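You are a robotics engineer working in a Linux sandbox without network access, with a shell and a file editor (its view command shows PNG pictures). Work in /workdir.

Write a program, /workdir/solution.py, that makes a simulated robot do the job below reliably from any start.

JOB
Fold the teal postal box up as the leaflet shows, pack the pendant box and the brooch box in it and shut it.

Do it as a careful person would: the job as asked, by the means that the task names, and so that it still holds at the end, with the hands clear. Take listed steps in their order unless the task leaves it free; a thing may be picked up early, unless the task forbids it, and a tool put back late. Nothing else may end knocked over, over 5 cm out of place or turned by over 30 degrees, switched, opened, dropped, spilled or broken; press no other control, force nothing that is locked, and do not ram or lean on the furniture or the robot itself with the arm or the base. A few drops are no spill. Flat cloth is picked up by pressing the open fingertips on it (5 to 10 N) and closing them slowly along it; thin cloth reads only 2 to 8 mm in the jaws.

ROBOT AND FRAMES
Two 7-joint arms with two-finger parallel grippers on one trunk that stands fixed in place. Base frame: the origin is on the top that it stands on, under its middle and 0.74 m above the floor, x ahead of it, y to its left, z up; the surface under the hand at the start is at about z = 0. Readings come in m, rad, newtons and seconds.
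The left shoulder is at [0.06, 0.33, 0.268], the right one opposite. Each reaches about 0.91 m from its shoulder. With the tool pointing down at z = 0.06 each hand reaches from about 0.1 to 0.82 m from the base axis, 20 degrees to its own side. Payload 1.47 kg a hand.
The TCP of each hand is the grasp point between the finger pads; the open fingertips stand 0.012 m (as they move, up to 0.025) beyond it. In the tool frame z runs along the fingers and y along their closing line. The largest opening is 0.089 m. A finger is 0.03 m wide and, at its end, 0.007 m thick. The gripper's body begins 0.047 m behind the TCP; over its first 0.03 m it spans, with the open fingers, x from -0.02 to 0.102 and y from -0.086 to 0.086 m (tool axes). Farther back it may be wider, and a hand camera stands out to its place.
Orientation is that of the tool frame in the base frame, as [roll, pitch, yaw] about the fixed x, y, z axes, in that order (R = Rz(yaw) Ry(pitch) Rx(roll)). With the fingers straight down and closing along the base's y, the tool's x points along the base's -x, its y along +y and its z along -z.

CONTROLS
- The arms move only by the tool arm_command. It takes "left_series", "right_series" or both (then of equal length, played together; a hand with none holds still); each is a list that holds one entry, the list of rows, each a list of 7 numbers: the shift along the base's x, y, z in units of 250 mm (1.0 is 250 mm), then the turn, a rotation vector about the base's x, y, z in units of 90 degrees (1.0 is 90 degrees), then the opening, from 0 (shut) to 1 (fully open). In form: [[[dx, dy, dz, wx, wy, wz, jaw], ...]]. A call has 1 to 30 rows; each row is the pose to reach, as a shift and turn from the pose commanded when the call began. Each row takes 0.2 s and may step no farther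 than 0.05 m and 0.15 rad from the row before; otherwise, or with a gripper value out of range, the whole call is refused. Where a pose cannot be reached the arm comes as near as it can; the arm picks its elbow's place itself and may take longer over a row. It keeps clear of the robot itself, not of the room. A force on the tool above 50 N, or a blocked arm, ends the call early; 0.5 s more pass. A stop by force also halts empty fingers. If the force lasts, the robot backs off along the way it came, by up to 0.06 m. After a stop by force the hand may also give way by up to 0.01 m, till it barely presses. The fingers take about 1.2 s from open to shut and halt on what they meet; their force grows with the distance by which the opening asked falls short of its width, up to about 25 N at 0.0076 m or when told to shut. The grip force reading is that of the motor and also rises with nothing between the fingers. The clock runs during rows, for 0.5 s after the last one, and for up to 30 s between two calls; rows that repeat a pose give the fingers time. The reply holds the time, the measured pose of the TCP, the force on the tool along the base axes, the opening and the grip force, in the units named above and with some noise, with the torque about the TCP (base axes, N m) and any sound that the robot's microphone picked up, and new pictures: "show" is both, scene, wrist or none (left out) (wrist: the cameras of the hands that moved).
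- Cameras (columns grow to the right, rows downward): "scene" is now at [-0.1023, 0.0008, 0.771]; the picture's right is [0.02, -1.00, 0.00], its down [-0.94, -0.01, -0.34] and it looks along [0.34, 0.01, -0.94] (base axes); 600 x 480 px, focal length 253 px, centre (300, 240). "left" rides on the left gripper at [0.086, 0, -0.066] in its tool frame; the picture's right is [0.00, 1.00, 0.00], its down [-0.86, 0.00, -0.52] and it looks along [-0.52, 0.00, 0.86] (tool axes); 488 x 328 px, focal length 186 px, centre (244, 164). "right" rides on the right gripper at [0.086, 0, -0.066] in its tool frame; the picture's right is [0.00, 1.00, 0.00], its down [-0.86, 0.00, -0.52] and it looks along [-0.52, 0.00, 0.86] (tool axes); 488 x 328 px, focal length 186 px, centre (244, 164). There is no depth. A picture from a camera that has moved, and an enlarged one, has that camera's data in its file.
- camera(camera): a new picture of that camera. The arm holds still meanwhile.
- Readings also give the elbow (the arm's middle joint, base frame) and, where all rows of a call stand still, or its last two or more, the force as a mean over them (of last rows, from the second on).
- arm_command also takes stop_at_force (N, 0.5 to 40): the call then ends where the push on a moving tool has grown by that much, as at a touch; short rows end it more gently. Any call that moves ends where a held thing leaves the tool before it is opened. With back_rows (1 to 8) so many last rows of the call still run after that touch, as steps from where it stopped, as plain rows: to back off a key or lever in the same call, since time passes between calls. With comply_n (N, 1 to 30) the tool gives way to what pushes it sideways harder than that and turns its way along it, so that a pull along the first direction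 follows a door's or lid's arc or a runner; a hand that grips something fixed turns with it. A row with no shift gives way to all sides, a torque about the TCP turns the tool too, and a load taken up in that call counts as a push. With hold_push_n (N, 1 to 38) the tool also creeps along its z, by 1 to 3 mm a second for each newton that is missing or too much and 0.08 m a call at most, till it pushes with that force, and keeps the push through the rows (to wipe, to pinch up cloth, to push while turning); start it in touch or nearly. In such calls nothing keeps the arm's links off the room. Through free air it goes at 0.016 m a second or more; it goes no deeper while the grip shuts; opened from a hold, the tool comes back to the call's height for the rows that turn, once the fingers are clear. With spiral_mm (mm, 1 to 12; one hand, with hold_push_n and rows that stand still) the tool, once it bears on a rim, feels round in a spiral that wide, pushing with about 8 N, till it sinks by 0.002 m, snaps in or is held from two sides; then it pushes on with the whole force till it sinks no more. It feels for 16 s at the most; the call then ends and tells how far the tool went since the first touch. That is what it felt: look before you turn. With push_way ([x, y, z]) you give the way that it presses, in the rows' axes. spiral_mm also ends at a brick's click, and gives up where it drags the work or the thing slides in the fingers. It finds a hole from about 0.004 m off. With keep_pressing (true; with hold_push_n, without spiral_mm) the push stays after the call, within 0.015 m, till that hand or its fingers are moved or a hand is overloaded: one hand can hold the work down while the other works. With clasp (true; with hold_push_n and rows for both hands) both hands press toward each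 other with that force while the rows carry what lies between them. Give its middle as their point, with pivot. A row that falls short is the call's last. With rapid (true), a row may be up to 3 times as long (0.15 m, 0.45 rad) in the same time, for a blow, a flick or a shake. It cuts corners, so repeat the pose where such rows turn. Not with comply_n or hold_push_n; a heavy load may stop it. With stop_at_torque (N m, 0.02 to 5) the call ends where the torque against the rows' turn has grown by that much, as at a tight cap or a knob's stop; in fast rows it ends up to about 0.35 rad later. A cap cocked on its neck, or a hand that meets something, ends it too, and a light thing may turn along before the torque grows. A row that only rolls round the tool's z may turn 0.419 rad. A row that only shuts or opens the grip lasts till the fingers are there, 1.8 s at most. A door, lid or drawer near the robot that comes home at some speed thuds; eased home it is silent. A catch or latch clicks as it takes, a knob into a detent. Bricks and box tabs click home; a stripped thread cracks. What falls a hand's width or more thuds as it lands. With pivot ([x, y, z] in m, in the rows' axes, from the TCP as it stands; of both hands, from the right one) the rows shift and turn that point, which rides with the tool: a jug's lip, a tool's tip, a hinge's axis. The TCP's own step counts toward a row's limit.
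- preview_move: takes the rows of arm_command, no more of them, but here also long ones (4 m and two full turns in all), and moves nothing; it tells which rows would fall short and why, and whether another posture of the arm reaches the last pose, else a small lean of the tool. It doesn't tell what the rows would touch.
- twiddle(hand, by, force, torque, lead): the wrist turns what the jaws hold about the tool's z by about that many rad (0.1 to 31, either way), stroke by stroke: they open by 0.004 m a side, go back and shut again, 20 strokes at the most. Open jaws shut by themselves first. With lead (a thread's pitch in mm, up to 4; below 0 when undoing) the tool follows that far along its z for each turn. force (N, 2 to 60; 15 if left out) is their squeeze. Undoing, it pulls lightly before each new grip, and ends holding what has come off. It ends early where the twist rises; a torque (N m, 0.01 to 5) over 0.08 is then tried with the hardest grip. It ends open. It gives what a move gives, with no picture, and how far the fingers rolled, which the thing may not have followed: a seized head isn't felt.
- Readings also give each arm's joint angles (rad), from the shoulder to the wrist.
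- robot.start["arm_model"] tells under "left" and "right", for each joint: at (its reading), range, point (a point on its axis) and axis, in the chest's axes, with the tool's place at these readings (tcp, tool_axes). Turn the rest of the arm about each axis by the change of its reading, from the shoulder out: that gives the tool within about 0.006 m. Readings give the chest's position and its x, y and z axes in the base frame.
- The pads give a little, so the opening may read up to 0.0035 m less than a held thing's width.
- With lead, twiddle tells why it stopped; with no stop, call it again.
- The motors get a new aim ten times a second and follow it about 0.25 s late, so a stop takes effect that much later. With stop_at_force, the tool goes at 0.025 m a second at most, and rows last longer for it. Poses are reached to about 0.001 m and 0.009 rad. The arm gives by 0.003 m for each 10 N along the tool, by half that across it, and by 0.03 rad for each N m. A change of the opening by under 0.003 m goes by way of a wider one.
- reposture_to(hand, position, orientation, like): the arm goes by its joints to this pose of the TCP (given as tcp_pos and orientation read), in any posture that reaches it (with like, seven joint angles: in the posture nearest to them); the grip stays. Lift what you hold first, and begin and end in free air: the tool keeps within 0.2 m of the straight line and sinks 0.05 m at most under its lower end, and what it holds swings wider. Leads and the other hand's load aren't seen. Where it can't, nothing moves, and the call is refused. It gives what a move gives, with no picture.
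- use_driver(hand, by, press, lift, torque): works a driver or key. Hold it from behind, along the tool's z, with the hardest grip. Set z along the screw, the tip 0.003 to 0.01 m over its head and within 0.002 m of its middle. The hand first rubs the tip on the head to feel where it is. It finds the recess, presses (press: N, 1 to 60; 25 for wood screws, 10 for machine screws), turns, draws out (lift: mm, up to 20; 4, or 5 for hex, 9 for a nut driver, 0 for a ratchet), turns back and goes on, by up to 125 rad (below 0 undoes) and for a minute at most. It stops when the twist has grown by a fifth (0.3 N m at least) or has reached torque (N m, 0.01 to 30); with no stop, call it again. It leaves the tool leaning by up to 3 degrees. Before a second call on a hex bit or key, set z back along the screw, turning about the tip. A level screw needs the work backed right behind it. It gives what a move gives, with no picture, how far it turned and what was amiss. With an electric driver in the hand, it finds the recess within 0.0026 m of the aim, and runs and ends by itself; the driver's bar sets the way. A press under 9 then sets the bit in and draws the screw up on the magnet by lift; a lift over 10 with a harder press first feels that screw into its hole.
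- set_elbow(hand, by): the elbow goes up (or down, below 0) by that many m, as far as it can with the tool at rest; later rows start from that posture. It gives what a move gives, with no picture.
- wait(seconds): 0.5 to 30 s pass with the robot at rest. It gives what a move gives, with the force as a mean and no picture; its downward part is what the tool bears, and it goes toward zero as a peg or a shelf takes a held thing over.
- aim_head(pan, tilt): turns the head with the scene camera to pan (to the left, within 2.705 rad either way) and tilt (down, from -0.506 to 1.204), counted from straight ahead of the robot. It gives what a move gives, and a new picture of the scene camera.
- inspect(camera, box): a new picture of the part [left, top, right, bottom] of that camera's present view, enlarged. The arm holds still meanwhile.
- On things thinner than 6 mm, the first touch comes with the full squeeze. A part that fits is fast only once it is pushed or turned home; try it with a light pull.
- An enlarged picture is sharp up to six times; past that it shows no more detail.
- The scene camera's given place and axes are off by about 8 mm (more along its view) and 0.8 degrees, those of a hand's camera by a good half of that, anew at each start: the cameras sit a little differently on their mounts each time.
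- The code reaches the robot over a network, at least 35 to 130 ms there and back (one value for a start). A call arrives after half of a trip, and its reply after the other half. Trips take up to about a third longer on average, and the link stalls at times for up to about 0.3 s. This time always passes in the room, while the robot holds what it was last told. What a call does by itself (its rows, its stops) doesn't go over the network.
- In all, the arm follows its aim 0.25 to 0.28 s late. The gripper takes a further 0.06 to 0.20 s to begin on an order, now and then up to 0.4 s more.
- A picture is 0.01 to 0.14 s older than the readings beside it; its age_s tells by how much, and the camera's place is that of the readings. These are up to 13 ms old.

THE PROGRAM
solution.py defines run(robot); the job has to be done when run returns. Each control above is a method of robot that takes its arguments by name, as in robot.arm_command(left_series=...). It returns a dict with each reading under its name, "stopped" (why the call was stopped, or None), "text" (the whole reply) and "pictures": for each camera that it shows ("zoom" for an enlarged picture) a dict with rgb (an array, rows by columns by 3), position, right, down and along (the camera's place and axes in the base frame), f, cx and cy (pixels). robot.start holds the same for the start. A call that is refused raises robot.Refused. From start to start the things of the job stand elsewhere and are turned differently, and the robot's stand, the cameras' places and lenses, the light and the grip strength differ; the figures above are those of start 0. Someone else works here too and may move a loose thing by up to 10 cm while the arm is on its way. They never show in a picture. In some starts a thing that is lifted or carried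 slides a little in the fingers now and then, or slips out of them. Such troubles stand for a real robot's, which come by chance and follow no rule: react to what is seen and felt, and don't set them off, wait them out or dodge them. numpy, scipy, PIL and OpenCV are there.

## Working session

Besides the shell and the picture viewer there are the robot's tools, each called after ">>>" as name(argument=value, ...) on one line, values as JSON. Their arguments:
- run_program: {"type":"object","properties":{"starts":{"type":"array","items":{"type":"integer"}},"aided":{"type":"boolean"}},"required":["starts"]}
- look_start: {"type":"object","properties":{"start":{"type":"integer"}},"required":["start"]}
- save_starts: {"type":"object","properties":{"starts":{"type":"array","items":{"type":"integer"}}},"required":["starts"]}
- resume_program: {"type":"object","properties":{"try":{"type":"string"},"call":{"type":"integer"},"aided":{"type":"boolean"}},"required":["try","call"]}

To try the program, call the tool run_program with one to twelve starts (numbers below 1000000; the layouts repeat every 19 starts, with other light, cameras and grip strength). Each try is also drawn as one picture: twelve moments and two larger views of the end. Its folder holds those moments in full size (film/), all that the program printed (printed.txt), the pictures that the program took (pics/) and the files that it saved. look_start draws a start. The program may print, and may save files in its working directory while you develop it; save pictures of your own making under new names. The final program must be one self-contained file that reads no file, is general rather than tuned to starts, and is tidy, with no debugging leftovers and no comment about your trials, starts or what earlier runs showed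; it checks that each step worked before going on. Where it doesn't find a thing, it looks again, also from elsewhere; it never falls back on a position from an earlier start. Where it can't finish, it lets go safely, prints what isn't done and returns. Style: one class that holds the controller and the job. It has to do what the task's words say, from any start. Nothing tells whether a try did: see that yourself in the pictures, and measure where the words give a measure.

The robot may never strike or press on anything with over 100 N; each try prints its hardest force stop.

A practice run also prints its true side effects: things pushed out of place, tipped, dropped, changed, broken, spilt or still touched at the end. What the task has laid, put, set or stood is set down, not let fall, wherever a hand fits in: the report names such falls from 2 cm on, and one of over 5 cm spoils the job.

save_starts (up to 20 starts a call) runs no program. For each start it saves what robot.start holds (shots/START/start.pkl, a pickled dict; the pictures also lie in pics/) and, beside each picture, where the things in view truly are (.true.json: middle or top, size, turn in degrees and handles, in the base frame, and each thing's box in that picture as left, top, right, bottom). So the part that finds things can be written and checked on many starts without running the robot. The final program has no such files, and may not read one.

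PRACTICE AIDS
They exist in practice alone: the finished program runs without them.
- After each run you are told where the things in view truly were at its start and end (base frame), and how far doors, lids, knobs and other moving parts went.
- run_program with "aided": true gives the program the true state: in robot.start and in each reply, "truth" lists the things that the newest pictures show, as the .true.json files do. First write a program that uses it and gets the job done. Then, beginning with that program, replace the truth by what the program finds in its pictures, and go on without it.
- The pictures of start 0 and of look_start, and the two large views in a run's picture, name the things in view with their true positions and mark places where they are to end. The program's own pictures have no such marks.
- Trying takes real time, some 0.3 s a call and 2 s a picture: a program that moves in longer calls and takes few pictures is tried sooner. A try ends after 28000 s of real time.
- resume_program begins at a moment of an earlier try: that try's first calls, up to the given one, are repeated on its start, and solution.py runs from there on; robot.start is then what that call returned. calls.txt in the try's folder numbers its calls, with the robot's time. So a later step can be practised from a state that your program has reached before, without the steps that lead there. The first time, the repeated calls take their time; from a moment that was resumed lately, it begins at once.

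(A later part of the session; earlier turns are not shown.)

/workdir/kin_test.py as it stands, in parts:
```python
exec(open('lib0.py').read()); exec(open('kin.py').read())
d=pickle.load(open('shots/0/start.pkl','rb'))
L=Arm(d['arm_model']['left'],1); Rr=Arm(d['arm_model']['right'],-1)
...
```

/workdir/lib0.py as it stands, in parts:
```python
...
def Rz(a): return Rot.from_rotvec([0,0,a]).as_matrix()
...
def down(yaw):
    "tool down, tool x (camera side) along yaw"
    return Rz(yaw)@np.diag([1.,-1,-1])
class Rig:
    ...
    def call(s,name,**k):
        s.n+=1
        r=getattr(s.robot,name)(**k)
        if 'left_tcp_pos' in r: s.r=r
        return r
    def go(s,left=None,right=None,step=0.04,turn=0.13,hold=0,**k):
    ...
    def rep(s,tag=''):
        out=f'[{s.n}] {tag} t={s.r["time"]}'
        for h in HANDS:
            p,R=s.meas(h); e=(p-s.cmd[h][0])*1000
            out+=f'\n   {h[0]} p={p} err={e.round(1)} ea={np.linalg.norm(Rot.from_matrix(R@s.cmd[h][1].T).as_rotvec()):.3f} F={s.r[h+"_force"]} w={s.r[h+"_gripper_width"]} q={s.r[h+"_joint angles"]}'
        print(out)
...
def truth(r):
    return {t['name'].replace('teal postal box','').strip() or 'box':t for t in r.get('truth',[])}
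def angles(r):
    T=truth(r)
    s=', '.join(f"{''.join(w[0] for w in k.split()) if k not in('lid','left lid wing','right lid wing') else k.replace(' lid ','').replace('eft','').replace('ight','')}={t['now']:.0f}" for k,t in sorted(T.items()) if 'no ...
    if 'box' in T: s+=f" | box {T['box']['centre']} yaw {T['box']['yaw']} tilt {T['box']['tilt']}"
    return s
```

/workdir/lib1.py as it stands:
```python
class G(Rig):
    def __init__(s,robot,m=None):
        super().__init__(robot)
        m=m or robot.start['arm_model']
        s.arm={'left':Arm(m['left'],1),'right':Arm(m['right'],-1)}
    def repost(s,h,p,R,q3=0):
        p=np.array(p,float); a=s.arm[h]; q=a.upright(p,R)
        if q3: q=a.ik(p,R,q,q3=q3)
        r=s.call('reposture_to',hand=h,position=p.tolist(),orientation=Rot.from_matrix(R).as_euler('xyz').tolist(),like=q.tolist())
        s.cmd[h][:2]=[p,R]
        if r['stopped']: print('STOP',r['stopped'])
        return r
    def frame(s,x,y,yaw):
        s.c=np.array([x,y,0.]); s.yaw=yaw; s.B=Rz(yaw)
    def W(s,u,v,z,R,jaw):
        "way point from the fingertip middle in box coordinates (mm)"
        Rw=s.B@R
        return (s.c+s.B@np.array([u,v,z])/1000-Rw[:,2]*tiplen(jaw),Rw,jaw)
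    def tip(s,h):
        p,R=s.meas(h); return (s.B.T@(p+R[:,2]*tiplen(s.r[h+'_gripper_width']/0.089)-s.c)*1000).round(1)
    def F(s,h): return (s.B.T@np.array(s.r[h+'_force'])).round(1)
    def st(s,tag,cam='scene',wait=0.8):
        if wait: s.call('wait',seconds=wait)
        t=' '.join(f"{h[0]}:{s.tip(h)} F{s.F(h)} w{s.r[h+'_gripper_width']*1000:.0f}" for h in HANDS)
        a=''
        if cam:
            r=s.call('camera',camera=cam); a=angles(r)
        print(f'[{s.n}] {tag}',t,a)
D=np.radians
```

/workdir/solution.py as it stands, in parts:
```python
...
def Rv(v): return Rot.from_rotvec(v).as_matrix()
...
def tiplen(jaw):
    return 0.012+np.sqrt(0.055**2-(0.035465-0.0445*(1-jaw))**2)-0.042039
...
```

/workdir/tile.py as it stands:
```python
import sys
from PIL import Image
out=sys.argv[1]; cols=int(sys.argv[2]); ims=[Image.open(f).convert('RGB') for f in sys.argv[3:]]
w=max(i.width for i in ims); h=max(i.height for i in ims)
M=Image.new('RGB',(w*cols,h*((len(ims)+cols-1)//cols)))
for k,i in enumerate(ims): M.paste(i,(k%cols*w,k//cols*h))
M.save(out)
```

```bash
cd /workdir/runs/006_start18; head -22 printed.txt | cut -c1-330 | sed 's/bw=.*|/|/'; ls pics/*.png | head -5;  python3 /workdir/tile.py /workdir/pics/a.png 3 $(ls pics/*scene.png | tail -2) $(ls pics/*left.png | tail -1) 
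```

```text
[2]  t=11.8
   l p=[0.36   0.1404 0.1503] err=[0.  0.4 0.3] ea=0.003 F=[-0.4, 0.0, 0.6] w=0.089 q=[0.525, -0.278, 0.037, 2.567, 0.016, 0.853, 2.122]
   r p=[ 0.3002 -0.0797  0.1195] err=[ 0.2  0.3 -0.5] ea=0.003 F=[-0.1, -0.5, 0.0] w=0.089 q=[0.73, -0.241, 0.077, 2.634, 0.026, 0.747, 2.169]
STOP 4 stopped in row 5 (right hand): the force on the tool changed by as much as was asked; the commanded pose now lies on the row's line, as far along as the tool got
[5] touch l:[ 149.2 -204.2  138.3] F[-0.1 -0.3  0.9] w89 r:[-29.7   0.2   3.3] F[-0.3  0.2  1.4] w89 
[7] press l:[ 149.2 -204.2  138.3] F[-0.  -0.6  0. ] w89 r:[-29.5  -0.2   3.2] F[0.3 2.2 4.9] w89 
[10] dragged l:[140.4 -70.  138.3] F[ 0.4 -0.3 -0.4] w89 r:[-29.6  -1.1   2.7] F[-1.8  3.8  8.9] w89 | box [0.238, -0.014, 0.002] yaw 99.0 tilt 0
[10]  t=22.6
   l p=[0.36   0.1404 0.1503] err=[0.  0.4 0.3] ea=0.003 F=[0.3, 0.4, -0.4] w=0.089 q=[0.525, -0.278, 0.037, 2.567, 0.016, 0.853, 2.122]
   r p=[ 0.2912 -0.0296  0.0145] err=[1.2 0.4 1.5] ea=0.010 F=[-3.8, -1.8, 8.9] w=0.0894 q=[0.759, 0.171, 0.145, 2.578, -0.051, 0.401, 2.515]
[13] beside l:[155.2   1.2   1.1] F[ 0.  -0.6  0.3] w89 r:[-29.6  -1.2   2.7] F[-1.3  3.8  9.4] w89 
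[15] edge l:[140.6   0.5   1. ] F[ 0.4  0.  -0.8] w89 r:[-29.5  -1.3   2.7] F[-1.9  2.5  9. ] w89 
[18] z 3 l:[140.8   0.    3.6] F[-0.4  0.8  0.6] w89 r:[-29.5  -1.4   2.7] F[-1.1  3.1  8.8] w89 | box [0.238, -0.014, 0.002] yaw 99.0 tilt 0
[21] z 6 l:[139.2  -0.6   6.9] F[-1.6  0.2 -0.3] w89 r:[-29.5  -1.4   2.7] F[-1.6  1.9  9.3] w89 | box [0.238, -0.014, 0.002] yaw 99.0 tilt 0
[24] z 12 l:[139.1   0.4  12.7] F[-0.3  1.1 -0.1] w89 r:[-29.5  -1.5   2.7] F[-1.1  3.6  8.4] w89 | box [0.238, -0.014, 0.002] yaw 99.0 tilt 0
[27] z 20 l:[135.3   0.9  20.5] F[-0.5 -0.2 -0.4] w89 r:[-29.5  -1.5   2.7] F[-1.4  1.9  9.4] w89 | box [0.238, -0.014, 0.002] yaw 99.0 tilt 0
[30] th 45 l:[135.3   1.1  21.3] F[-0.8 -0.2  0.3] w89 r:[-29.4  -1.5   2.7] F[-1.4  2.8  8.4] w89 | box [0.238, -0.014, 0.002] yaw 99.0 tilt 0
[33]   released l:[144.9   0.5  21.2] F[-0.3  0.2  0. ] w89 r:[-29.3  -1.5   2.8] F[-1.2  2.2  9.3] w89 | box [0.238, -0.014, 0.002] yaw 99.0 tilt 0
[36] th 70 l:[119.1   0.8  21.1] F[-0.2  0.2  0. ] w89 r:[-29.3  -1.5   2.8] F[-1.1  3.4  8.3] w89 | box [0.238, -0.014, 0.002] yaw 99.0 tilt 0
[39]   released l:[144.6   0.4  20.9] F[-0.7 -0.2  0.9] w89 r:[-29.3  -1.5   2.8] F[-1.   1.9  8.9] w89 | box [0.239, -0.014, 0.002] yaw 99.0 tilt 0
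[42] th 90 l:[103.1  -0.4  20.9] F[ 0.1 -0.2 -0.5] w89 r:[-29.3  -1.6   2.8] F[-1.3  2.   8.4] w89 | box [0.239, -0.014, 0.002] yaw 99.0 tilt 0
[45]   released l:[145.9   0.3  20.5] F[-0.   0.3  0.1] w89 r:[-29.3  -1.6   2.8] F[-1.2  2.4  8.7] w89 | box [0.239, -0.014, 0.002] yaw 99.0 tilt 0
pics/000_left.png
pics/000_right.png
pics/000_scene.png
pics/014_scene.png
pics/023_left.png
```

View /workdir/pics/a.png

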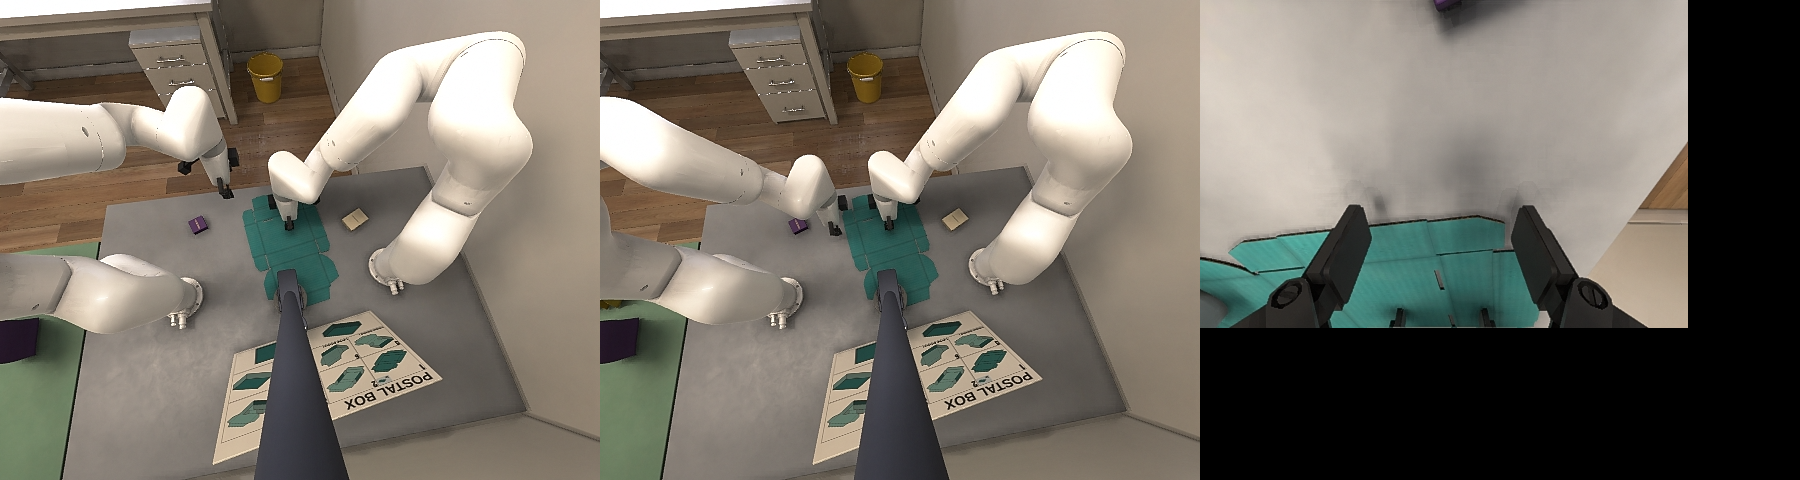

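```bash
cd /workdir; cat >> lib1.py <<'E'
def true_frame(r):
    T=truth(r); b=T['box']; c=np.array(b['centre'][:2]); yaw=D(b['yaw'])
    M={'left side':(-86.5,0),'right side':(86.5,0),'back wall':(0,64),'front wall':(0,-64)}
    ax=[]
    A=[(0,0)];Bp=[c]
    for k,m in M.items():
        if k in T: A.append(m); Bp.append(T[k]['pivot'][:2])
    A=np.array(A)/1000; Bp=np.array(Bp); R=Rz(yaw)[:2,:2]
    c=(Bp-A@R.T).mean(0)
    return c[0],c[1],yaw
E
cat > exp.py <<'E'
def run(robot):
    g=G(robot)
    g.frame(0.188,-0.045,D(101))
    g.repost('left',[0.36,0.16,0.15],down(D(90))); 
    g.repost('right',[0.30,-0.08,0.12],down(D(-79)))
    H=down(D(180)); P=down(0)
    def brief(tag):
        r=g.call('wait',seconds=0.6); F=g.F('right'); r=g.call('camera',camera='right'); T=truth(r)
        print(tag,g.tip('right'),F,g.r['right_gripper_width'],T['box']['centre'],T['box']['yaw'])
    for jaw,z in ((1,2.5),(1,1),(1,-1),(0,2.5),(0,1),(0,-1),(0.5,1)):
        g.go(right=[g.W(0,0,20,H,jaw),g.W(0,0,8,H,jaw),g.W(0,0,z,H,jaw)],step=0.01); brief(f'press {jaw} {z}')
        g.go(right=g.W(0,-20,z,H,jaw),step=0.005); brief('   moved')
        g.go(right=g.W(0,-20,20,H,jaw),step=0.02)
        g.frame(*true_frame(g.call('camera',camera='right')))
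E
cat lib0.py kin.py lib1.py exp.py > solution.py
```

```text
(no output)
```

>>> run_program(starts=[18], aided=true)

```text
start 18: the program ran to its end; ended at 59 s after 58 calls; force stops 0; side effects: none; picture: runs/007_start18/film.png
truly, at the start (base frame, m): teal postal box middle [0.188, -0.045, 0.002], turned 101.0 degrees; pendant box middle [0.24, -0.261, 0.009], turned -153.0 degrees; teal postal box inside top [0.186, -0.045, 0.003], turned 101.0 degrees; brooch box middle [0.301, 0.28, 0.009], turned 22.0 degrees; teal postal box left front ear middle [0.297, -0.135, 0.002], turned to -0.0 degrees (shut 90.0, open 0.0); teal postal box inner wall middle [0.324, -0.018, 0.002], turned to -0.0 degrees (shut 90.0, open 0.0); teal postal box right front ear middle [0.255, 0.079, 0.002], turned to -0.0 degrees (shut 90.0, open 0.0); teal postal box wall top middle [0.299, -0.023, 0.002], turned to -0.0 degrees (shut 90.0, open 0.0); teal postal box front wall middle [0.273, -0.028, 0.002], turned to -0.0 degrees (shut 90.0, open 0.0); teal postal box left side middle [0.209, -0.152, 0.002], turned to 0.0 degrees (shut 90.0, open 0.0); teal postal box right side middle [0.167, 0.062, 0.002], turned to 0.0 degrees (shut 90.0, open 0.0); teal postal box left back ear middle [0.125, -0.169, 0.002], turned to 0.0 degrees (shut 90.0, open 0.0); teal postal box back wall middle [0.103, -0.062, 0.002], turned to -0.0 degrees (shut 90.0, open 0.0); teal postal box right back ear middle [0.082, 0.045, 0.002], turned to 0.0 degrees (shut 90.0, open 0.0)
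truly, at the end (base frame, m): teal postal box middle [0.258, -0.025, 0.002], turned 102.0 degrees; pendant box middle [0.24, -0.261, 0.009], turned -153.0 degrees; teal postal box inside top [0.256, -0.025, 0.003], turned 102.0 degrees; brooch box middle [0.301, 0.28, 0.009], turned 22.0 degrees; teal postal box front wall middle [0.343, -0.008, 0.002], turned to 0.1 degrees (shut 90.0, open 0.0); teal postal box back wall middle [0.173, -0.042, 0.002], turned to -0.0 degrees (shut 90.0, open 0.0); teal postal box wall top middle [0.368, -0.002, 0.002], turned to 0.0 degrees (shut 90.0, open 0.0); teal postal box left side middle [0.28, -0.132, 0.002], turned to 0.2 degrees (shut 90.0, open 0.0); teal postal box right side middle [0.236, 0.082, 0.002], turned to 0.3 degrees (shut 90.0, open 0.0); teal postal box inner wall middle [0.393, 0.003, 0.002], turned to 0.0 degrees (shut 90.0, open 0.0); teal postal box left front ear middle [0.367, -0.114, 0.002], turned to 0.0 degrees (shut 90.0, open 0.0); teal postal box right front ear middle [0.324, 0.1, 0.002], turned to 0.0 degrees (shut 90.0, open 0.0); teal postal box left back ear middle [0.195, -0.149, 0.002], turned to 0.2 degrees (shut 90.0, open 0.0); teal postal box right back ear middle [0.152, 0.065, 0.002], turned to 0.2 degrees (shut 90.0, open 0.0); teal postal box lid middle [0.093, -0.059, 0.002], turned to -0.0 degrees (shut 90.0, open 0.0); teal postal box left lid wing middle [0.11, -0.156, 0.002], turned to 0.0 degrees (shut 90.0, open 0.0)
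truly, parts that move: teal postal box left front ear turns from 90 (shut) to 0 (open) degrees: -0 at the start, -0 to -0 on the way, 0 at the end; teal postal box inner wall turns from 90 (shut) to 0 (open) degrees: -0 at the start, -0 to -0 on the way, 0 at the end; teal postal box right front ear turns from 90 (shut) to 0 (open) degrees: -0 at the start, -0 to -0 on the way, 0 at the end; teal postal box wall top turns from 90 (shut) to 0 (open) degrees: -0 at the start, -0 to -0 on the way, 0 at the end; teal postal box front wall turns from 90 (shut) to 0 (open) degrees: -0 at the start, -0 to 0.2 on the way, 0.1 at the end; teal postal box left side turns from 90 (shut) to 0 (open) degrees: 0 at the start, 0 to 0.2 on the way, 0.2 at the end; teal postal box right side turns from 90 (shut) to 0 (open) degrees: 0 at the start, 0 to 0.3 on the way, 0.3 at the end; teal postal box left back ear turns from 90 (shut) to 0 (open) degrees: 0 at the start, 0 to 0.2 on the way, 0.2 at the end
press 1 2.5 [ 0.4 -0.1  3.3] [-1.4 -0.1  3.7] 0.089 [0.188, -0.045, 0.002] 101.0
   moved [  1.3 -19.8   3. ] [-0.2  0.9  3.7] 0.0887 [0.196, -0.043, 0.002] 101.0
press 1 1 [-0.1 -0.1  3.3] [-2.   1.4  6.9] 0.0892 [0.196, -0.043, 0.002] 101.0
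   moved [  0.6 -20.1   3. ] [1.2 2.1 7.1] 0.0892 [0.208, -0.04, 0.002] 101.0
press 1 -1 [ 0.5 -1.3  2.9] [-2.7  2.2 10.4] 0.0893 [0.208, -0.04, 0.002] 101.0
   moved [  1.3 -19.8   2.8] [0.2 3.9 9.9] 0.0896 [0.22, -0.037, 0.002] 101.0
press 0 2.5 [-0.2 -0.   2.9] [-0.7  1.6  3.9] 0.0002 [0.221, -0.037, 0.002] 101.0
STOP 30 stopped in row 4 (right hand): the held thing left the tool; the commanded pose is now the measured one
   moved [-0.2 -8.4  3.3] [ 0.2 -0.   0.9] 0.0002 [0.226, -0.035, 0.002] 102.0
press 0 1 [ 0.5 -1.3  3. ] [-1.5  2.1  5.6] 0.0002 [0.226, -0.035, 0.002] 102.0
   moved [  0.  -19.7   2.8] [0.2 2.6 5.8] 0.0002 [0.235, -0.032, 0.002] 102.0
press 0 -1 [ 1.  -0.7  2.9] [-3.   3.2 13. ] 0.0002 [0.235, -0.031, 0.002] 102.0
   moved [  1.6 -20.1   2.9] [ 1.2  6.  13.1] 0.0002 [0.25, -0.027, 0.002] 102.0
press 0.5 1 [-0.7  0.   3.1] [-2.1  1.1  6.2] 0.0444 [0.25, -0.027, 0.002] 101.0
   moved [  0.1 -20.7   3.1] [0.6 2.8 5.6] 0.0444 [0.258, -0.025, 0.002] 102.0
```

```bash
cd /workdir; python3 - <<'E'
import pickle
d=pickle.load(open('shots/0/start.pkl','rb'))
open('model.py','w').write('MODEL='+repr(d['arm_model'])+'\n')
E
sed -i "s/m=m or robot.start\['arm_model'\]/m=MODEL/" lib1.py
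cat > mk.sh <<'E'
cat lib0.py kin.py model.py lib1.py exp.py > solution.py
E
cat > exp.py <<'E'
def run(robot):
    g=G(robot)
    g.frame(*true_frame(g.call('camera',camera='right')))
    H=down(D(180)); P=down(0)
    g.go(right=[g.W(-30,0,20,H,1),g.W(-30,0,8,H,1),g.W(-30,0,-2,H,1)],step=0.01)
    g.go(left=[g.W(155,0,60,P,1)]);g.go(left=[g.W(155,0,0.5,P,1)],step=0.02); g.st('beside',None)
    g.go(left=g.W(140,0,0.5,P,1),step=0.001,stop_at_force=2); g.st('edge',None)
    u0=g.tip('left')[0]
    for z in (0,3,6,12,20):
        du=45-np.sqrt(45**2-z**2)
        g.go(left=g.W(u0-0.7-du,0,0.5+z,P,1),step=0.002); g.st(f'z {z}','left')
    for th in (45,70,90,110):
        u=86.5+15+1.5+(45*np.cos(D(th)) if th<=90 else 20*np.cos(D(th))/np.sin(D(th)))
        g.go(left=g.W(u,0,21,P,1),step=0.005); g.st(f'th {th}','left')
        g.go(left=g.W(145,0,21,P,1),step=0.01); g.st(f'  released','left')
    g.call('wait',seconds=20); g.st('later')
E
python3 - <<'E'
s=open('/workdir/lib0.py').read()
s=s.replace("if 'now' in t)","if 'now' in t and abs(t['now'])>0.9)")
open('/workdir/lib0.py','w').write(s)
E
sh mk.sh
```

```text
(no output)
```

>>> resume_program(try="007_start18", call=58, aided=true)

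```text
start 18: the program ran to its end; ended at 129 s after 49 calls; force stops 1, the hardest at 50 N; side effects: postal is still touched; picture: runs/008_start18/film.png
truly, at the start (base frame, m): teal postal box middle [0.188, -0.045, 0.002], turned 101.0 degrees; pendant box middle [0.24, -0.261, 0.009], turned -153.0 degrees; teal postal box inside top [0.186, -0.045, 0.003], turned 101.0 degrees; brooch box middle [0.301, 0.28, 0.009], turned 22.0 degrees; teal postal box left front ear middle [0.297, -0.135, 0.002], turned to -0.0 degrees (shut 90.0, open 0.0); teal postal box inner wall middle [0.324, -0.018, 0.002], turned to -0.0 degrees (shut 90.0, open 0.0); teal postal box right front ear middle [0.255, 0.079, 0.002], turned to -0.0 degrees (shut 90.0, open 0.0); teal postal box wall top middle [0.299, -0.023, 0.002], turned to -0.0 degrees (shut 90.0, open 0.0); teal postal box front wall middle [0.273, -0.028, 0.002], turned to -0.0 degrees (shut 90.0, open 0.0); teal postal box left side middle [0.209, -0.152, 0.002], turned to 0.0 degrees (shut 90.0, open 0.0); teal postal box right side middle [0.167, 0.062, 0.002], turned to 0.0 degrees (shut 90.0, open 0.0); teal postal box left back ear middle [0.125, -0.169, 0.002], turned to 0.0 degrees (shut 90.0, open 0.0); teal postal box back wall middle [0.103, -0.062, 0.002], turned to -0.0 degrees (shut 90.0, open 0.0); teal postal box right back ear middle [0.082, 0.045, 0.002], turned to 0.0 degrees (shut 90.0, open 0.0)
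truly, at the end (base frame, m): teal postal box middle [0.249, -0.027, 0.002], turned 102.0 degrees; pendant box middle [0.24, -0.261, 0.009], turned -153.0 degrees; teal postal box inside top [0.248, -0.028, 0.003], turned 102.0 degrees; teal postal box right side middle [0.227, 0.079, 0.002], turned to 0.8 degrees (shut 90.0, open 0.0); teal postal box left side middle [0.271, -0.134, 0.002], turned to 0.3 degrees (shut 90.0, open 0.0); teal postal box back wall middle [0.164, -0.045, 0.002], turned to 0.0 degrees (shut 90.0, open 0.0); teal postal box front wall middle [0.334, -0.01, 0.002], turned to 0.1 degrees (shut 90.0, open 0.0); teal postal box right back ear middle [0.143, 0.062, 0.002], turned to 0.2 degrees (shut 90.0, open 0.0); teal postal box right front ear middle [0.315, 0.097, 0.002], turned to -0.0 degrees (shut 90.0, open 0.0); teal postal box wall top middle [0.36, -0.005, 0.002], turned to -0.0 degrees (shut 90.0, open 0.0); teal postal box left back ear middle [0.187, -0.152, 0.002], turned to 0.2 degrees (shut 90.0, open 0.0); teal postal box left front ear middle [0.359, -0.116, 0.002], turned to 0.0 degrees (shut 90.0, open 0.0); teal postal box inner wall middle [0.385, 0.001, 0.002], turned to -0.0 degrees (shut 90.0, open 0.0); teal postal box lid middle [0.084, -0.062, 0.002], turned to -0.0 degrees (shut 90.0, open 0.0); teal postal box right lid wing middle [0.062, 0.034, 0.002], turned to 0.0 degrees (shut 90.0, open 0.0); teal postal box left lid wing middle [0.102, -0.159, 0.002], turned to 0.1 degrees (shut 90.0, open 0.0)
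truly, parts that move: teal postal box left front ear turns from 90 (shut) to 0 (open) degrees: -0 at the start, -0 to -0 on the way, 0 at the end; teal postal box inner wall turns from 90 (shut) to 0 (open) degrees: -0 at the start, -0 to -0 on the way, -0 at the end; teal postal box right front ear turns from 90 (shut) to 0 (open) degrees: -0 at the start, -0 to -0 on the way, -0 at the end; teal postal box wall top turns from 90 (shut) to 0 (open) degrees: -0 at the start, -0 to -0 on the way, -0 at the end; teal postal box front wall turns from 90 (shut) to 0 (open) degrees: -0 at the start, -0 to 0.2 on the way, 0.1 at the end; teal postal box left side turns from 90 (shut) to 0 (open) degrees: 0 at the start, 0 to 0.3 on the way, 0.3 at the end; teal postal box right side turns from 90 (shut) to 0 (open) degrees: 0 at the start, 0 to 0.9 on the way, 0.8 at the end; teal postal box left back ear turns from 90 (shut) to 0 (open) degrees: 0 at the start, 0 to 0.2 on the way, 0.2 at the end
[5] beside l:[155.3   1.1   0.8] F[-0.1  0.6  0. ] w89 r:[-28.5  -0.3   2.7] F[-3.4  2.3 14.7] w89 
STOP 6 stopped in row 10 (left hand): the force on the tool changed by as much as was asked; the commanded pose now lies on the row's line, as far along as the tool got
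[7] edge l:[146.7   0.3   0.4] F[-0.8  0.3  0.2] w89 r:[-28.4  -0.4   2.9] F[0.4 2.1 3.3] w89 
[10] z 0 l:[146.7  -0.6   0.4] F[ 0.3  0.4 -0.4] w89 r:[-28.4  -0.4   2.9] F[0.3 0.  2.9] w89  | box [0.249, -0.027, 0.002] yaw 102.0 tilt 0
[13] z 3 l:[146.7  -0.6   3.9] F[0.6 0.4 1. ] w89 r:[-28.4  -0.4   2.9] F[-0.   0.4  2.5] w89  | box [0.249, -0.028, 0.002] yaw 102.0 tilt 0
[16] z 6 l:[145.8  -0.1   6.4] F[-0.1  1.1  0.6] w89 r:[-28.4  -0.4   2.9] F[0.1 0.4 2.6] w89  | box [0.249, -0.028, 0.002] yaw 102.0 tilt 0
[19] z 12 l:[145.8  -0.1  11.8] F[ 0.4 -1.  -0.3] w89 r:[-28.4  -0.4   2.9] F[-0.3 -1.9  1.5] w89  | box [0.249, -0.028, 0.002] yaw 102.0 tilt 0
[22] z 20 l:[142.8   0.2  21.2] F[-0.7  0.  -0.2] w89 r:[-28.4  -0.4   2.9] F[0.2 0.1 1.5] w89  | box [0.249, -0.028, 0.002] yaw 102.0 tilt 0
[25] th 45 l:[136.3   0.3  21.3] F[ 0.2 -0.1 -0.5] w89 r:[-28.4  -0.4   2.9] F[-0.3 -0.1  2. ] w89  | box [0.249, -0.028, 0.002] yaw 102.0 tilt 0
[28]   released l:[145.7  -0.3  20.9] F[ 0.5 -0.3  0.3] w89 r:[-28.4  -0.4   2.9] F[ 0.4 -0.3  1.7] w89  | box [0.249, -0.028, 0.002] yaw 102.0 tilt 0
[31] th 70 l:[119.7   1.2  20.8] F[-0.4 -0.3  0.2] w89 r:[-28.4  -0.3   2.9] F[-0.8 -0.   1.7] w89  | box [0.249, -0.028, 0.002] yaw 102.0 tilt 0
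[34]   released l:[146.4   0.3  20.6] F[ 0.3 -0.3 -0.8] w89 r:[-28.4  -0.3   2.9] F[-0.6  0.4  1.4] w89  | box [0.249, -0.028, 0.002] yaw 102.0 tilt 0
[37] th 90 l:[103.9  -0.4  21.2] F[-0.7 -0.3  0.2] w89 r:[-28.4  -0.3   2.9] F[-0.8 -0.1  2.9] w89  | box [0.249, -0.028, 0.002] yaw 102.0 tilt 0
[40]   released l:[145.8  -0.2  20.8] F[-0.  -0.5 -0.9] w89 r:[-28.4  -0.3   2.9] F[ 0.4 -0.3  1.7] w89  | box [0.249, -0.028, 0.002] yaw 102.0 tilt 0
[43] th 110 l:[97.1 -0.2 21.2] F[-0.2 -0.7 -0.1] w89 r:[-28.4  -0.3   2.9] F[-0.4 -0.3  1.4] w89  | box [0.249, -0.028, 0.002] yaw 102.0 tilt 0
[46]   released l:[147.3  -0.1  20.7] F[ 0.   0.6 -0.6] w89 r:[-28.4  -0.3   2.9] F[-0.1 -0.2  1.5] w89  | box [0.249, -0.027, 0.002] yaw 102.0 tilt 0
[49] later l:[147.3  -0.1  20.8] F[ 0.3  0.3 -0.5] w89 r:[-28.4  -0.3   2.9] F[-0.5  0.6  1.3] w89  | box [0.249, -0.027, 0.002] yaw 102.0 tilt 0
```

```bash
cd /workdir/runs/008_start18; head -3 printed.txt | cut -c1-330; cat calls.txt | head -70 | tail -14; ls pics/*.png | head -5;  python3 /workdir/tile.py /workdir/pics/a.png 3 $(ls pics/*scene.png | tail -1) $(ls pics/*left.png | head -3 | tail -2) 
```

```text
[5] beside l:[155.3   1.1   0.8] F[-0.1  0.6  0. ] w89 r:[-28.5  -0.3   2.7] F[-3.4  2.3 14.7] w89 
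STOP 6 stopped in row 10 (left hand): the force on the tool changed by as much as was asked; the commanded pose now lies on the row's line, as far along as the tool got
[7] edge l:[146.7   0.3   0.4] F[-0.8  0.3  0.2] w89 r:[-28.4  -0.4   2.9] F[0.4 2.1 3.3] w89 
57 58.4 s arm_command
58 58.5 s camera
59 58.5 s camera
60 60.5 s arm_command
61 62.1 s arm_command
62 63.3 s arm_command
63 64.7 s wait
64 67.3 s arm_command
65 68.7 s wait
66 69.5 s arm_command
67 70.9 s wait
68 71.0 s camera
69 72.0 s arm_command
70 73.4 s wait
pics/068_right.png
pics/069_right.png
pics/080_left.png
pics/084_left.png
pics/087_left.png
```

View /workdir/pics/a.png

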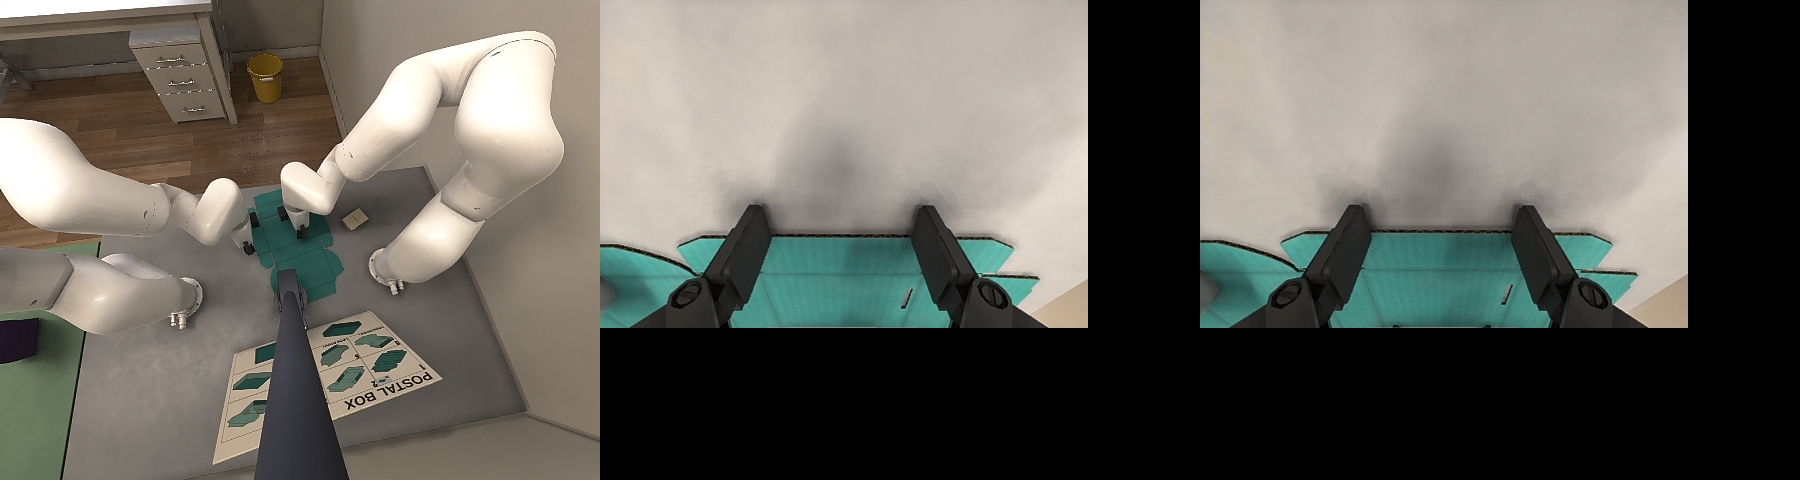

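```bash
cd /workdir; cat > exp.py <<'E'
def run(robot):
    g=G(robot)
    g.frame(0.188,-0.045,D(101))
    g.repost('left',[0.36,0.16,0.15],down(D(90))); 
    g.repost('right',[0.30,-0.08,0.12],down(D(-79)))
    H=down(D(180)); P=down(0)
    for i in range(2):
        g.go(right=[g.W(0,40,20,H,1),g.W(0,40,8,H,1),g.W(0,40,0,H,1),g.W(0,-45,0,H,1),g.W(0,-45,20,H,1)],step=0.012)
        g.frame(*true_frame(g.call('camera',camera='right')))
        print(g.c,g.yaw)
    def both(u,z,v=0,jaw=1): return dict(left=g.W(u,v,z,P,jaw),right=g.W(-u,v,z,H,jaw))
    g.go(**both(152,30)); g.go(**both(152,0.5),step=0.01); g.st('beside',None); g.rep()
    g.go(**both(145,0.5),step=0.002); g.st('squeeze')
    for z in (3,6,12,20,30):
        du=45-np.sqrt(45**2-z**2)
        g.go(**both(145-du+(1 if z>10 else 0),0.5+z),step=0.002); g.st(f'z {z}')
    for th in (60,90,110):
        u=86.5+15+1.5+(45*np.cos(D(th)) if th<=90 else 28*np.cos(D(th))/np.sin(D(th)))
        g.go(**both(u,30),step=0.005); g.st(f'th {th}')
        g.go(**both(140,30),step=0.01); g.st(f'  released')
        g.go(**both(145,15),step=0.01);
    g.call('wait',seconds=10); g.st('later')
E
sh mk.sh
```

```text
(no output)
```

>>> run_program(starts=[18], aided=true)

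```text
start 18: the program ran to its end; ended at 77 s after 51 calls; force stops 0; side effects: postal right side is still touched; picture: runs/009_start18/film.png
truly, at the start (base frame, m): teal postal box middle [0.188, -0.045, 0.002], turned 101.0 degrees; pendant box middle [0.24, -0.261, 0.009], turned -153.0 degrees; teal postal box inside top [0.186, -0.045, 0.003], turned 101.0 degrees; brooch box middle [0.301, 0.28, 0.009], turned 22.0 degrees; teal postal box left front ear middle [0.297, -0.135, 0.002], turned to -0.0 degrees (shut 90.0, open 0.0); teal postal box inner wall middle [0.324, -0.018, 0.002], turned to -0.0 degrees (shut 90.0, open 0.0); teal postal box right front ear middle [0.255, 0.079, 0.002], turned to -0.0 degrees (shut 90.0, open 0.0); teal postal box wall top middle [0.299, -0.023, 0.002], turned to -0.0 degrees (shut 90.0, open 0.0); teal postal box front wall middle [0.273, -0.028, 0.002], turned to -0.0 degrees (shut 90.0, open 0.0); teal postal box left side middle [0.209, -0.152, 0.002], turned to 0.0 degrees (shut 90.0, open 0.0); teal postal box right side middle [0.167, 0.062, 0.002], turned to 0.0 degrees (shut 90.0, open 0.0); teal postal box left back ear middle [0.125, -0.169, 0.002], turned to 0.0 degrees (shut 90.0, open 0.0); teal postal box back wall middle [0.103, -0.062, 0.002], turned to -0.0 degrees (shut 90.0, open 0.0); teal postal box right back ear middle [0.082, 0.045, 0.002], turned to 0.0 degrees (shut 90.0, open 0.0)
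truly, at the end (base frame, m): teal postal box middle [0.285, -0.002, 0.002], turned 102.0 degrees; pendant box middle [0.24, -0.261, 0.009], turned -153.0 degrees; teal postal box inside top [0.283, -0.002, 0.003], turned 102.0 degrees; brooch box middle [0.301, 0.28, 0.009], turned 22.0 degrees; teal postal box right side middle [0.263, 0.104, 0.007], turned to 14.4 degrees (shut 90.0, open 0.0); teal postal box left side middle [0.304, -0.093, 0.023], turned to 73.0 degrees (shut 90.0, open 0.0); teal postal box right back ear middle [0.178, 0.086, 0.007], turned to 0.5 degrees (shut 90.0, open 0.0); teal postal box right front ear middle [0.35, 0.123, 0.007], turned to -0.0 degrees (shut 90.0, open 0.0); teal postal box left back ear middle [0.22, -0.111, 0.023], turned to -1.3 degrees (shut 90.0, open 0.0); teal postal box left front ear middle [0.392, -0.075, 0.023], turned to -1.3 degrees (shut 90.0, open 0.0); teal postal box back wall middle [0.2, -0.02, 0.002], turned to -0.0 degrees (shut 90.0, open 0.0); teal postal box front wall middle [0.37, 0.016, 0.002], turned to 0.2 degrees (shut 90.0, open 0.0); teal postal box wall top middle [0.395, 0.022, 0.002], turned to -0.0 degrees (shut 90.0, open 0.0); teal postal box right lid wing middle [0.097, 0.059, 0.002], turned to 0.5 degrees (shut 90.0, open 0.0); teal postal box left lid wing middle [0.138, -0.134, 0.002], turned to 0.4 degrees (shut 90.0, open 0.0); teal postal box inner wall middle [0.42, 0.027, 0.002], turned to -0.0 degrees (shut 90.0, open 0.0)
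truly, parts that move: teal postal box left front ear turns from 90 (shut) to 0 (open) degrees: -0 at the start, -1.7 to -0 on the way, -1.3 at the end; teal postal box inner wall turns from 90 (shut) to 0 (open) degrees: -0 at the start, -0 to -0 on the way, -0 at the end; teal postal box right front ear turns from 90 (shut) to 0 (open) degrees: -0 at the start, -0 to -0 on the way, -0 at the end; teal postal box wall top turns from 90 (shut) to 0 (open) degrees: -0 at the start, -0 to -0 on the way, -0 at the end; teal postal box front wall turns from 90 (shut) to 0 (open) degrees: -0 at the start, -0 to 0.7 on the way, 0.2 at the end; teal postal box left side turns from 90 (shut) to 0 (open) degrees: 0 at the start, 0 to 135.8 on the way, 73 at the end; teal postal box right side turns from 90 (shut) to 0 (open) degrees: 0 at the start, 0 to 45.8 on the way, 14.4 at the end; teal postal box left back ear turns from 90 (shut) to 0 (open) degrees: 0 at the start, -1.7 to 0.5 on the way, -1.3 at the end
51.6  -0.9   0.5] F[-0.4  0.3 -0.3] w89 r:[-151.5    2.1    0.9] F[0.6 1.4 0.4] w89 
[9]  t=25.8
   l p=[0.2586 0.1261 0.0125] err=[ 1.  -0.2  0. ] ea=0.003 F=[-0.2, -0.5, -0.3] w=0.089 q=[0.531, -0.066, 0.284, 2.908, 0.072, 0.3, 2.527]
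   r p=[ 0.3186 -0.171   0.0129] err=[-2.2  0.1  0.4] ea=0.005 F=[-1.5, 0.3, 0.4] w=0.089 q=[0.511, -0.014, 0.04, 2.843, 0.005, 0.312, 1.913]
[12] squeeze l:[146.4  -0.5   0.5] F[ 4.5 -0.1  2.2] w89 r:[-146.1    0.9    0.3] F[-2.6  0.7  0.8] w89  | box [0.289, -0.022, 0.002] yaw 102.0 tilt 0
[15] z 3 l:[146.7  -0.2   2.5] F[ 3.4  0.3 -0.5] w89 r:[-146.     1.3    3.1] F[-4.   0.5 -0.3] w89  | box [0.288, -0.022, 0.004] yaw 102.0 tilt 0
[18] z 6 l:[146.9   0.    5. ] F[ 4.4 -1.5  0.1] w89 r:[-145.8    1.     6.1] F[-4.3  1.6  0.1] w89  | box [0.288, -0.022, 0.007] yaw 102.0 tilt 0
[21] z 12 l:[146.5   0.3  11.2] F[ 5.3 -0.5 -0.5] w89 r:[-146.1    1.3   11.1] F[-5.5  1.7 -0.1] w89  | box [0.288, -0.022, 0.012] yaw 102.0 tilt 0
[24] z 20 l:[147.9   1.7  17.5] F[10.6 -0.7  0. ] w89 r:[-144.8    2.1   18.1] F[-10.8   1.5  -0.7] w89  | box [0.286, -0.021, 0.019] yaw 102.0 tilt 0
[27] z 30 l:[139.1   0.7  29.5] F[ 7.7 -1.5  1.4] w89 r:[-137.2    1.2   29. ] F[-6.7  1.3 -0.8] w89 ls=30, rs=42 | box [0.287, -0.02, 0.004] yaw 102.0 tilt 2
[30] th 60 l:[133.9   1.   31.7] F[20.6  1.6 16. ] w89 r:[-130.     1.4   32.8] F[-14.5   3.4  10.9] w89 ls=51, rs=46 | box [0.288, -0.022, 0.001] yaw 102.0 tilt 0
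[33]   released l:[140.6  -0.3  29.9] F[ 1.6 -0.1 -1.2] w89 r:[-140.3    0.5   28.7] F[-2.6  0.2 -0.2] w89 ls=33, rs=30 | box [0.289, -0.023, 0.008] yaw 102.0 tilt 1
[37] th 90 l:[105.4   0.3  29.4] F[ 4.3 -0.1  1.9] w89 r:[-104.6   -0.1   29.4] F[-4.4  0.3  1.3] w89 lbe=-2, lfe=-2, ls=136, rs=43 | box [0.295, -0.052, 0.002] yaw 102.0 tilt 0
[40]   released l:[140.2  -0.8  29.8] F[0.1 0.3 0.1] w89 r:[-140.1    0.2   28.8] F[-0.3  0.3  0.1] w89 lbe=-1, lfe=-1, ls=74, rs=22 | box [0.294, -0.047, 0.002] yaw 102.0 tilt 0
[44] th 110 l:[93.  -0.4 29.5] F[-0.3 -0.8 -0.1] w89 r:[-93.2   0.5  29.5] F[-0.4 -0.3 -0.3] w89 lbe=-1, lfe=-1, ls=75, rs=22 | box [0.285, -0.001, 0.002] yaw 102.0 tilt 0
[47]   released l:[140.6  -0.5  28.7] F[-0.2  0.8 -0.2] w89 r:[-139.5    0.7   30.4] F[-0.9  0.6 -0.1] w89 lbe=-1, lfe=-1, ls=73, rs=22 | box [0.285, -0.001, 0.002] yaw 102.0 tilt 0
[51] later l:[145.1  -0.4  14.6] F[ 0.3 -0.1  0.4] w89 r:[-144.8    1.    15.1] F[ 0.4  0.7 -0.4] w89 lbe=-1, lfe=-1, ls=73, rs=14 | box [0.285, -0.002, 0.002] yaw 102.0 tilt 0
```

```bash
cd /workdir
cat > exp.py <<'E'
def run(robot):
    g=G(robot)
    g.frame(*true_frame(g.call('camera',camera='right')))
    H=down(D(180)); P=down(0)
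    Ht=Rv([0,D(-12),0])@H
    g.go(right=[g.W(-40,0,20,H,1),g.W(-40,0,8,H,1),g.W(-40,0,-2.5,H,1)],step=0.01)
    g.go(left=[g.W(152,0,30,P,1)]);g.go(left=[g.W(152,0,0.5,P,1)],step=0.01); g.st('beside',None)
    g.go(left=g.W(144,0,0.5,P,1),step=0.002); g.st('edge',None)
    for z in (5,10,18):
        du=45-np.sqrt(45**2-z**2)
        g.go(left=g.W(144-du,0,0.5+z,P,1),step=0.002); g.st(f'z {z}','left')
    g.go(left=g.W(152,0,18,P,1),step=0.004);g.st('rel','left')
    def pt(th):
        t=D(th)
        if th<=90: return g.W(86.5+15+45*np.cos(t)+1.5*np.sin(t),0,min(33,2+th*.4),P,1)
        return g.W(86.5+15+33*np.cos(t)+1.5*np.sin(t),0,1.5+33*np.sin(t)-1.5*np.cos(t),P,1)
    g.go(left=g.W(152,0,2,P,1),step=0.01)
    last=0
    for th,dw in ((45,0),(90,0),(90,10),(135,0),(160,0),(178,0),(178,15),(178,0)):
        a=np.arange(max(10,last/2-10),th,10).tolist()+[th]
        g.go(left=[pt(x) for x in a],step=0.01); g.st(f'th {th}','left')
        if dw: g.st('   dwell','left',wait=dw)
        a=np.arange(th,max(0,th/2-25),-15).tolist()
        g.go(left=[pt(x) for x in a]+[g.W(150,0,10,P,1)],step=0.02); g.st(f'   released','left')
        last=th
    g.st('later',wait=15)
E
sh mk.sh
```

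```text
(no output)
```

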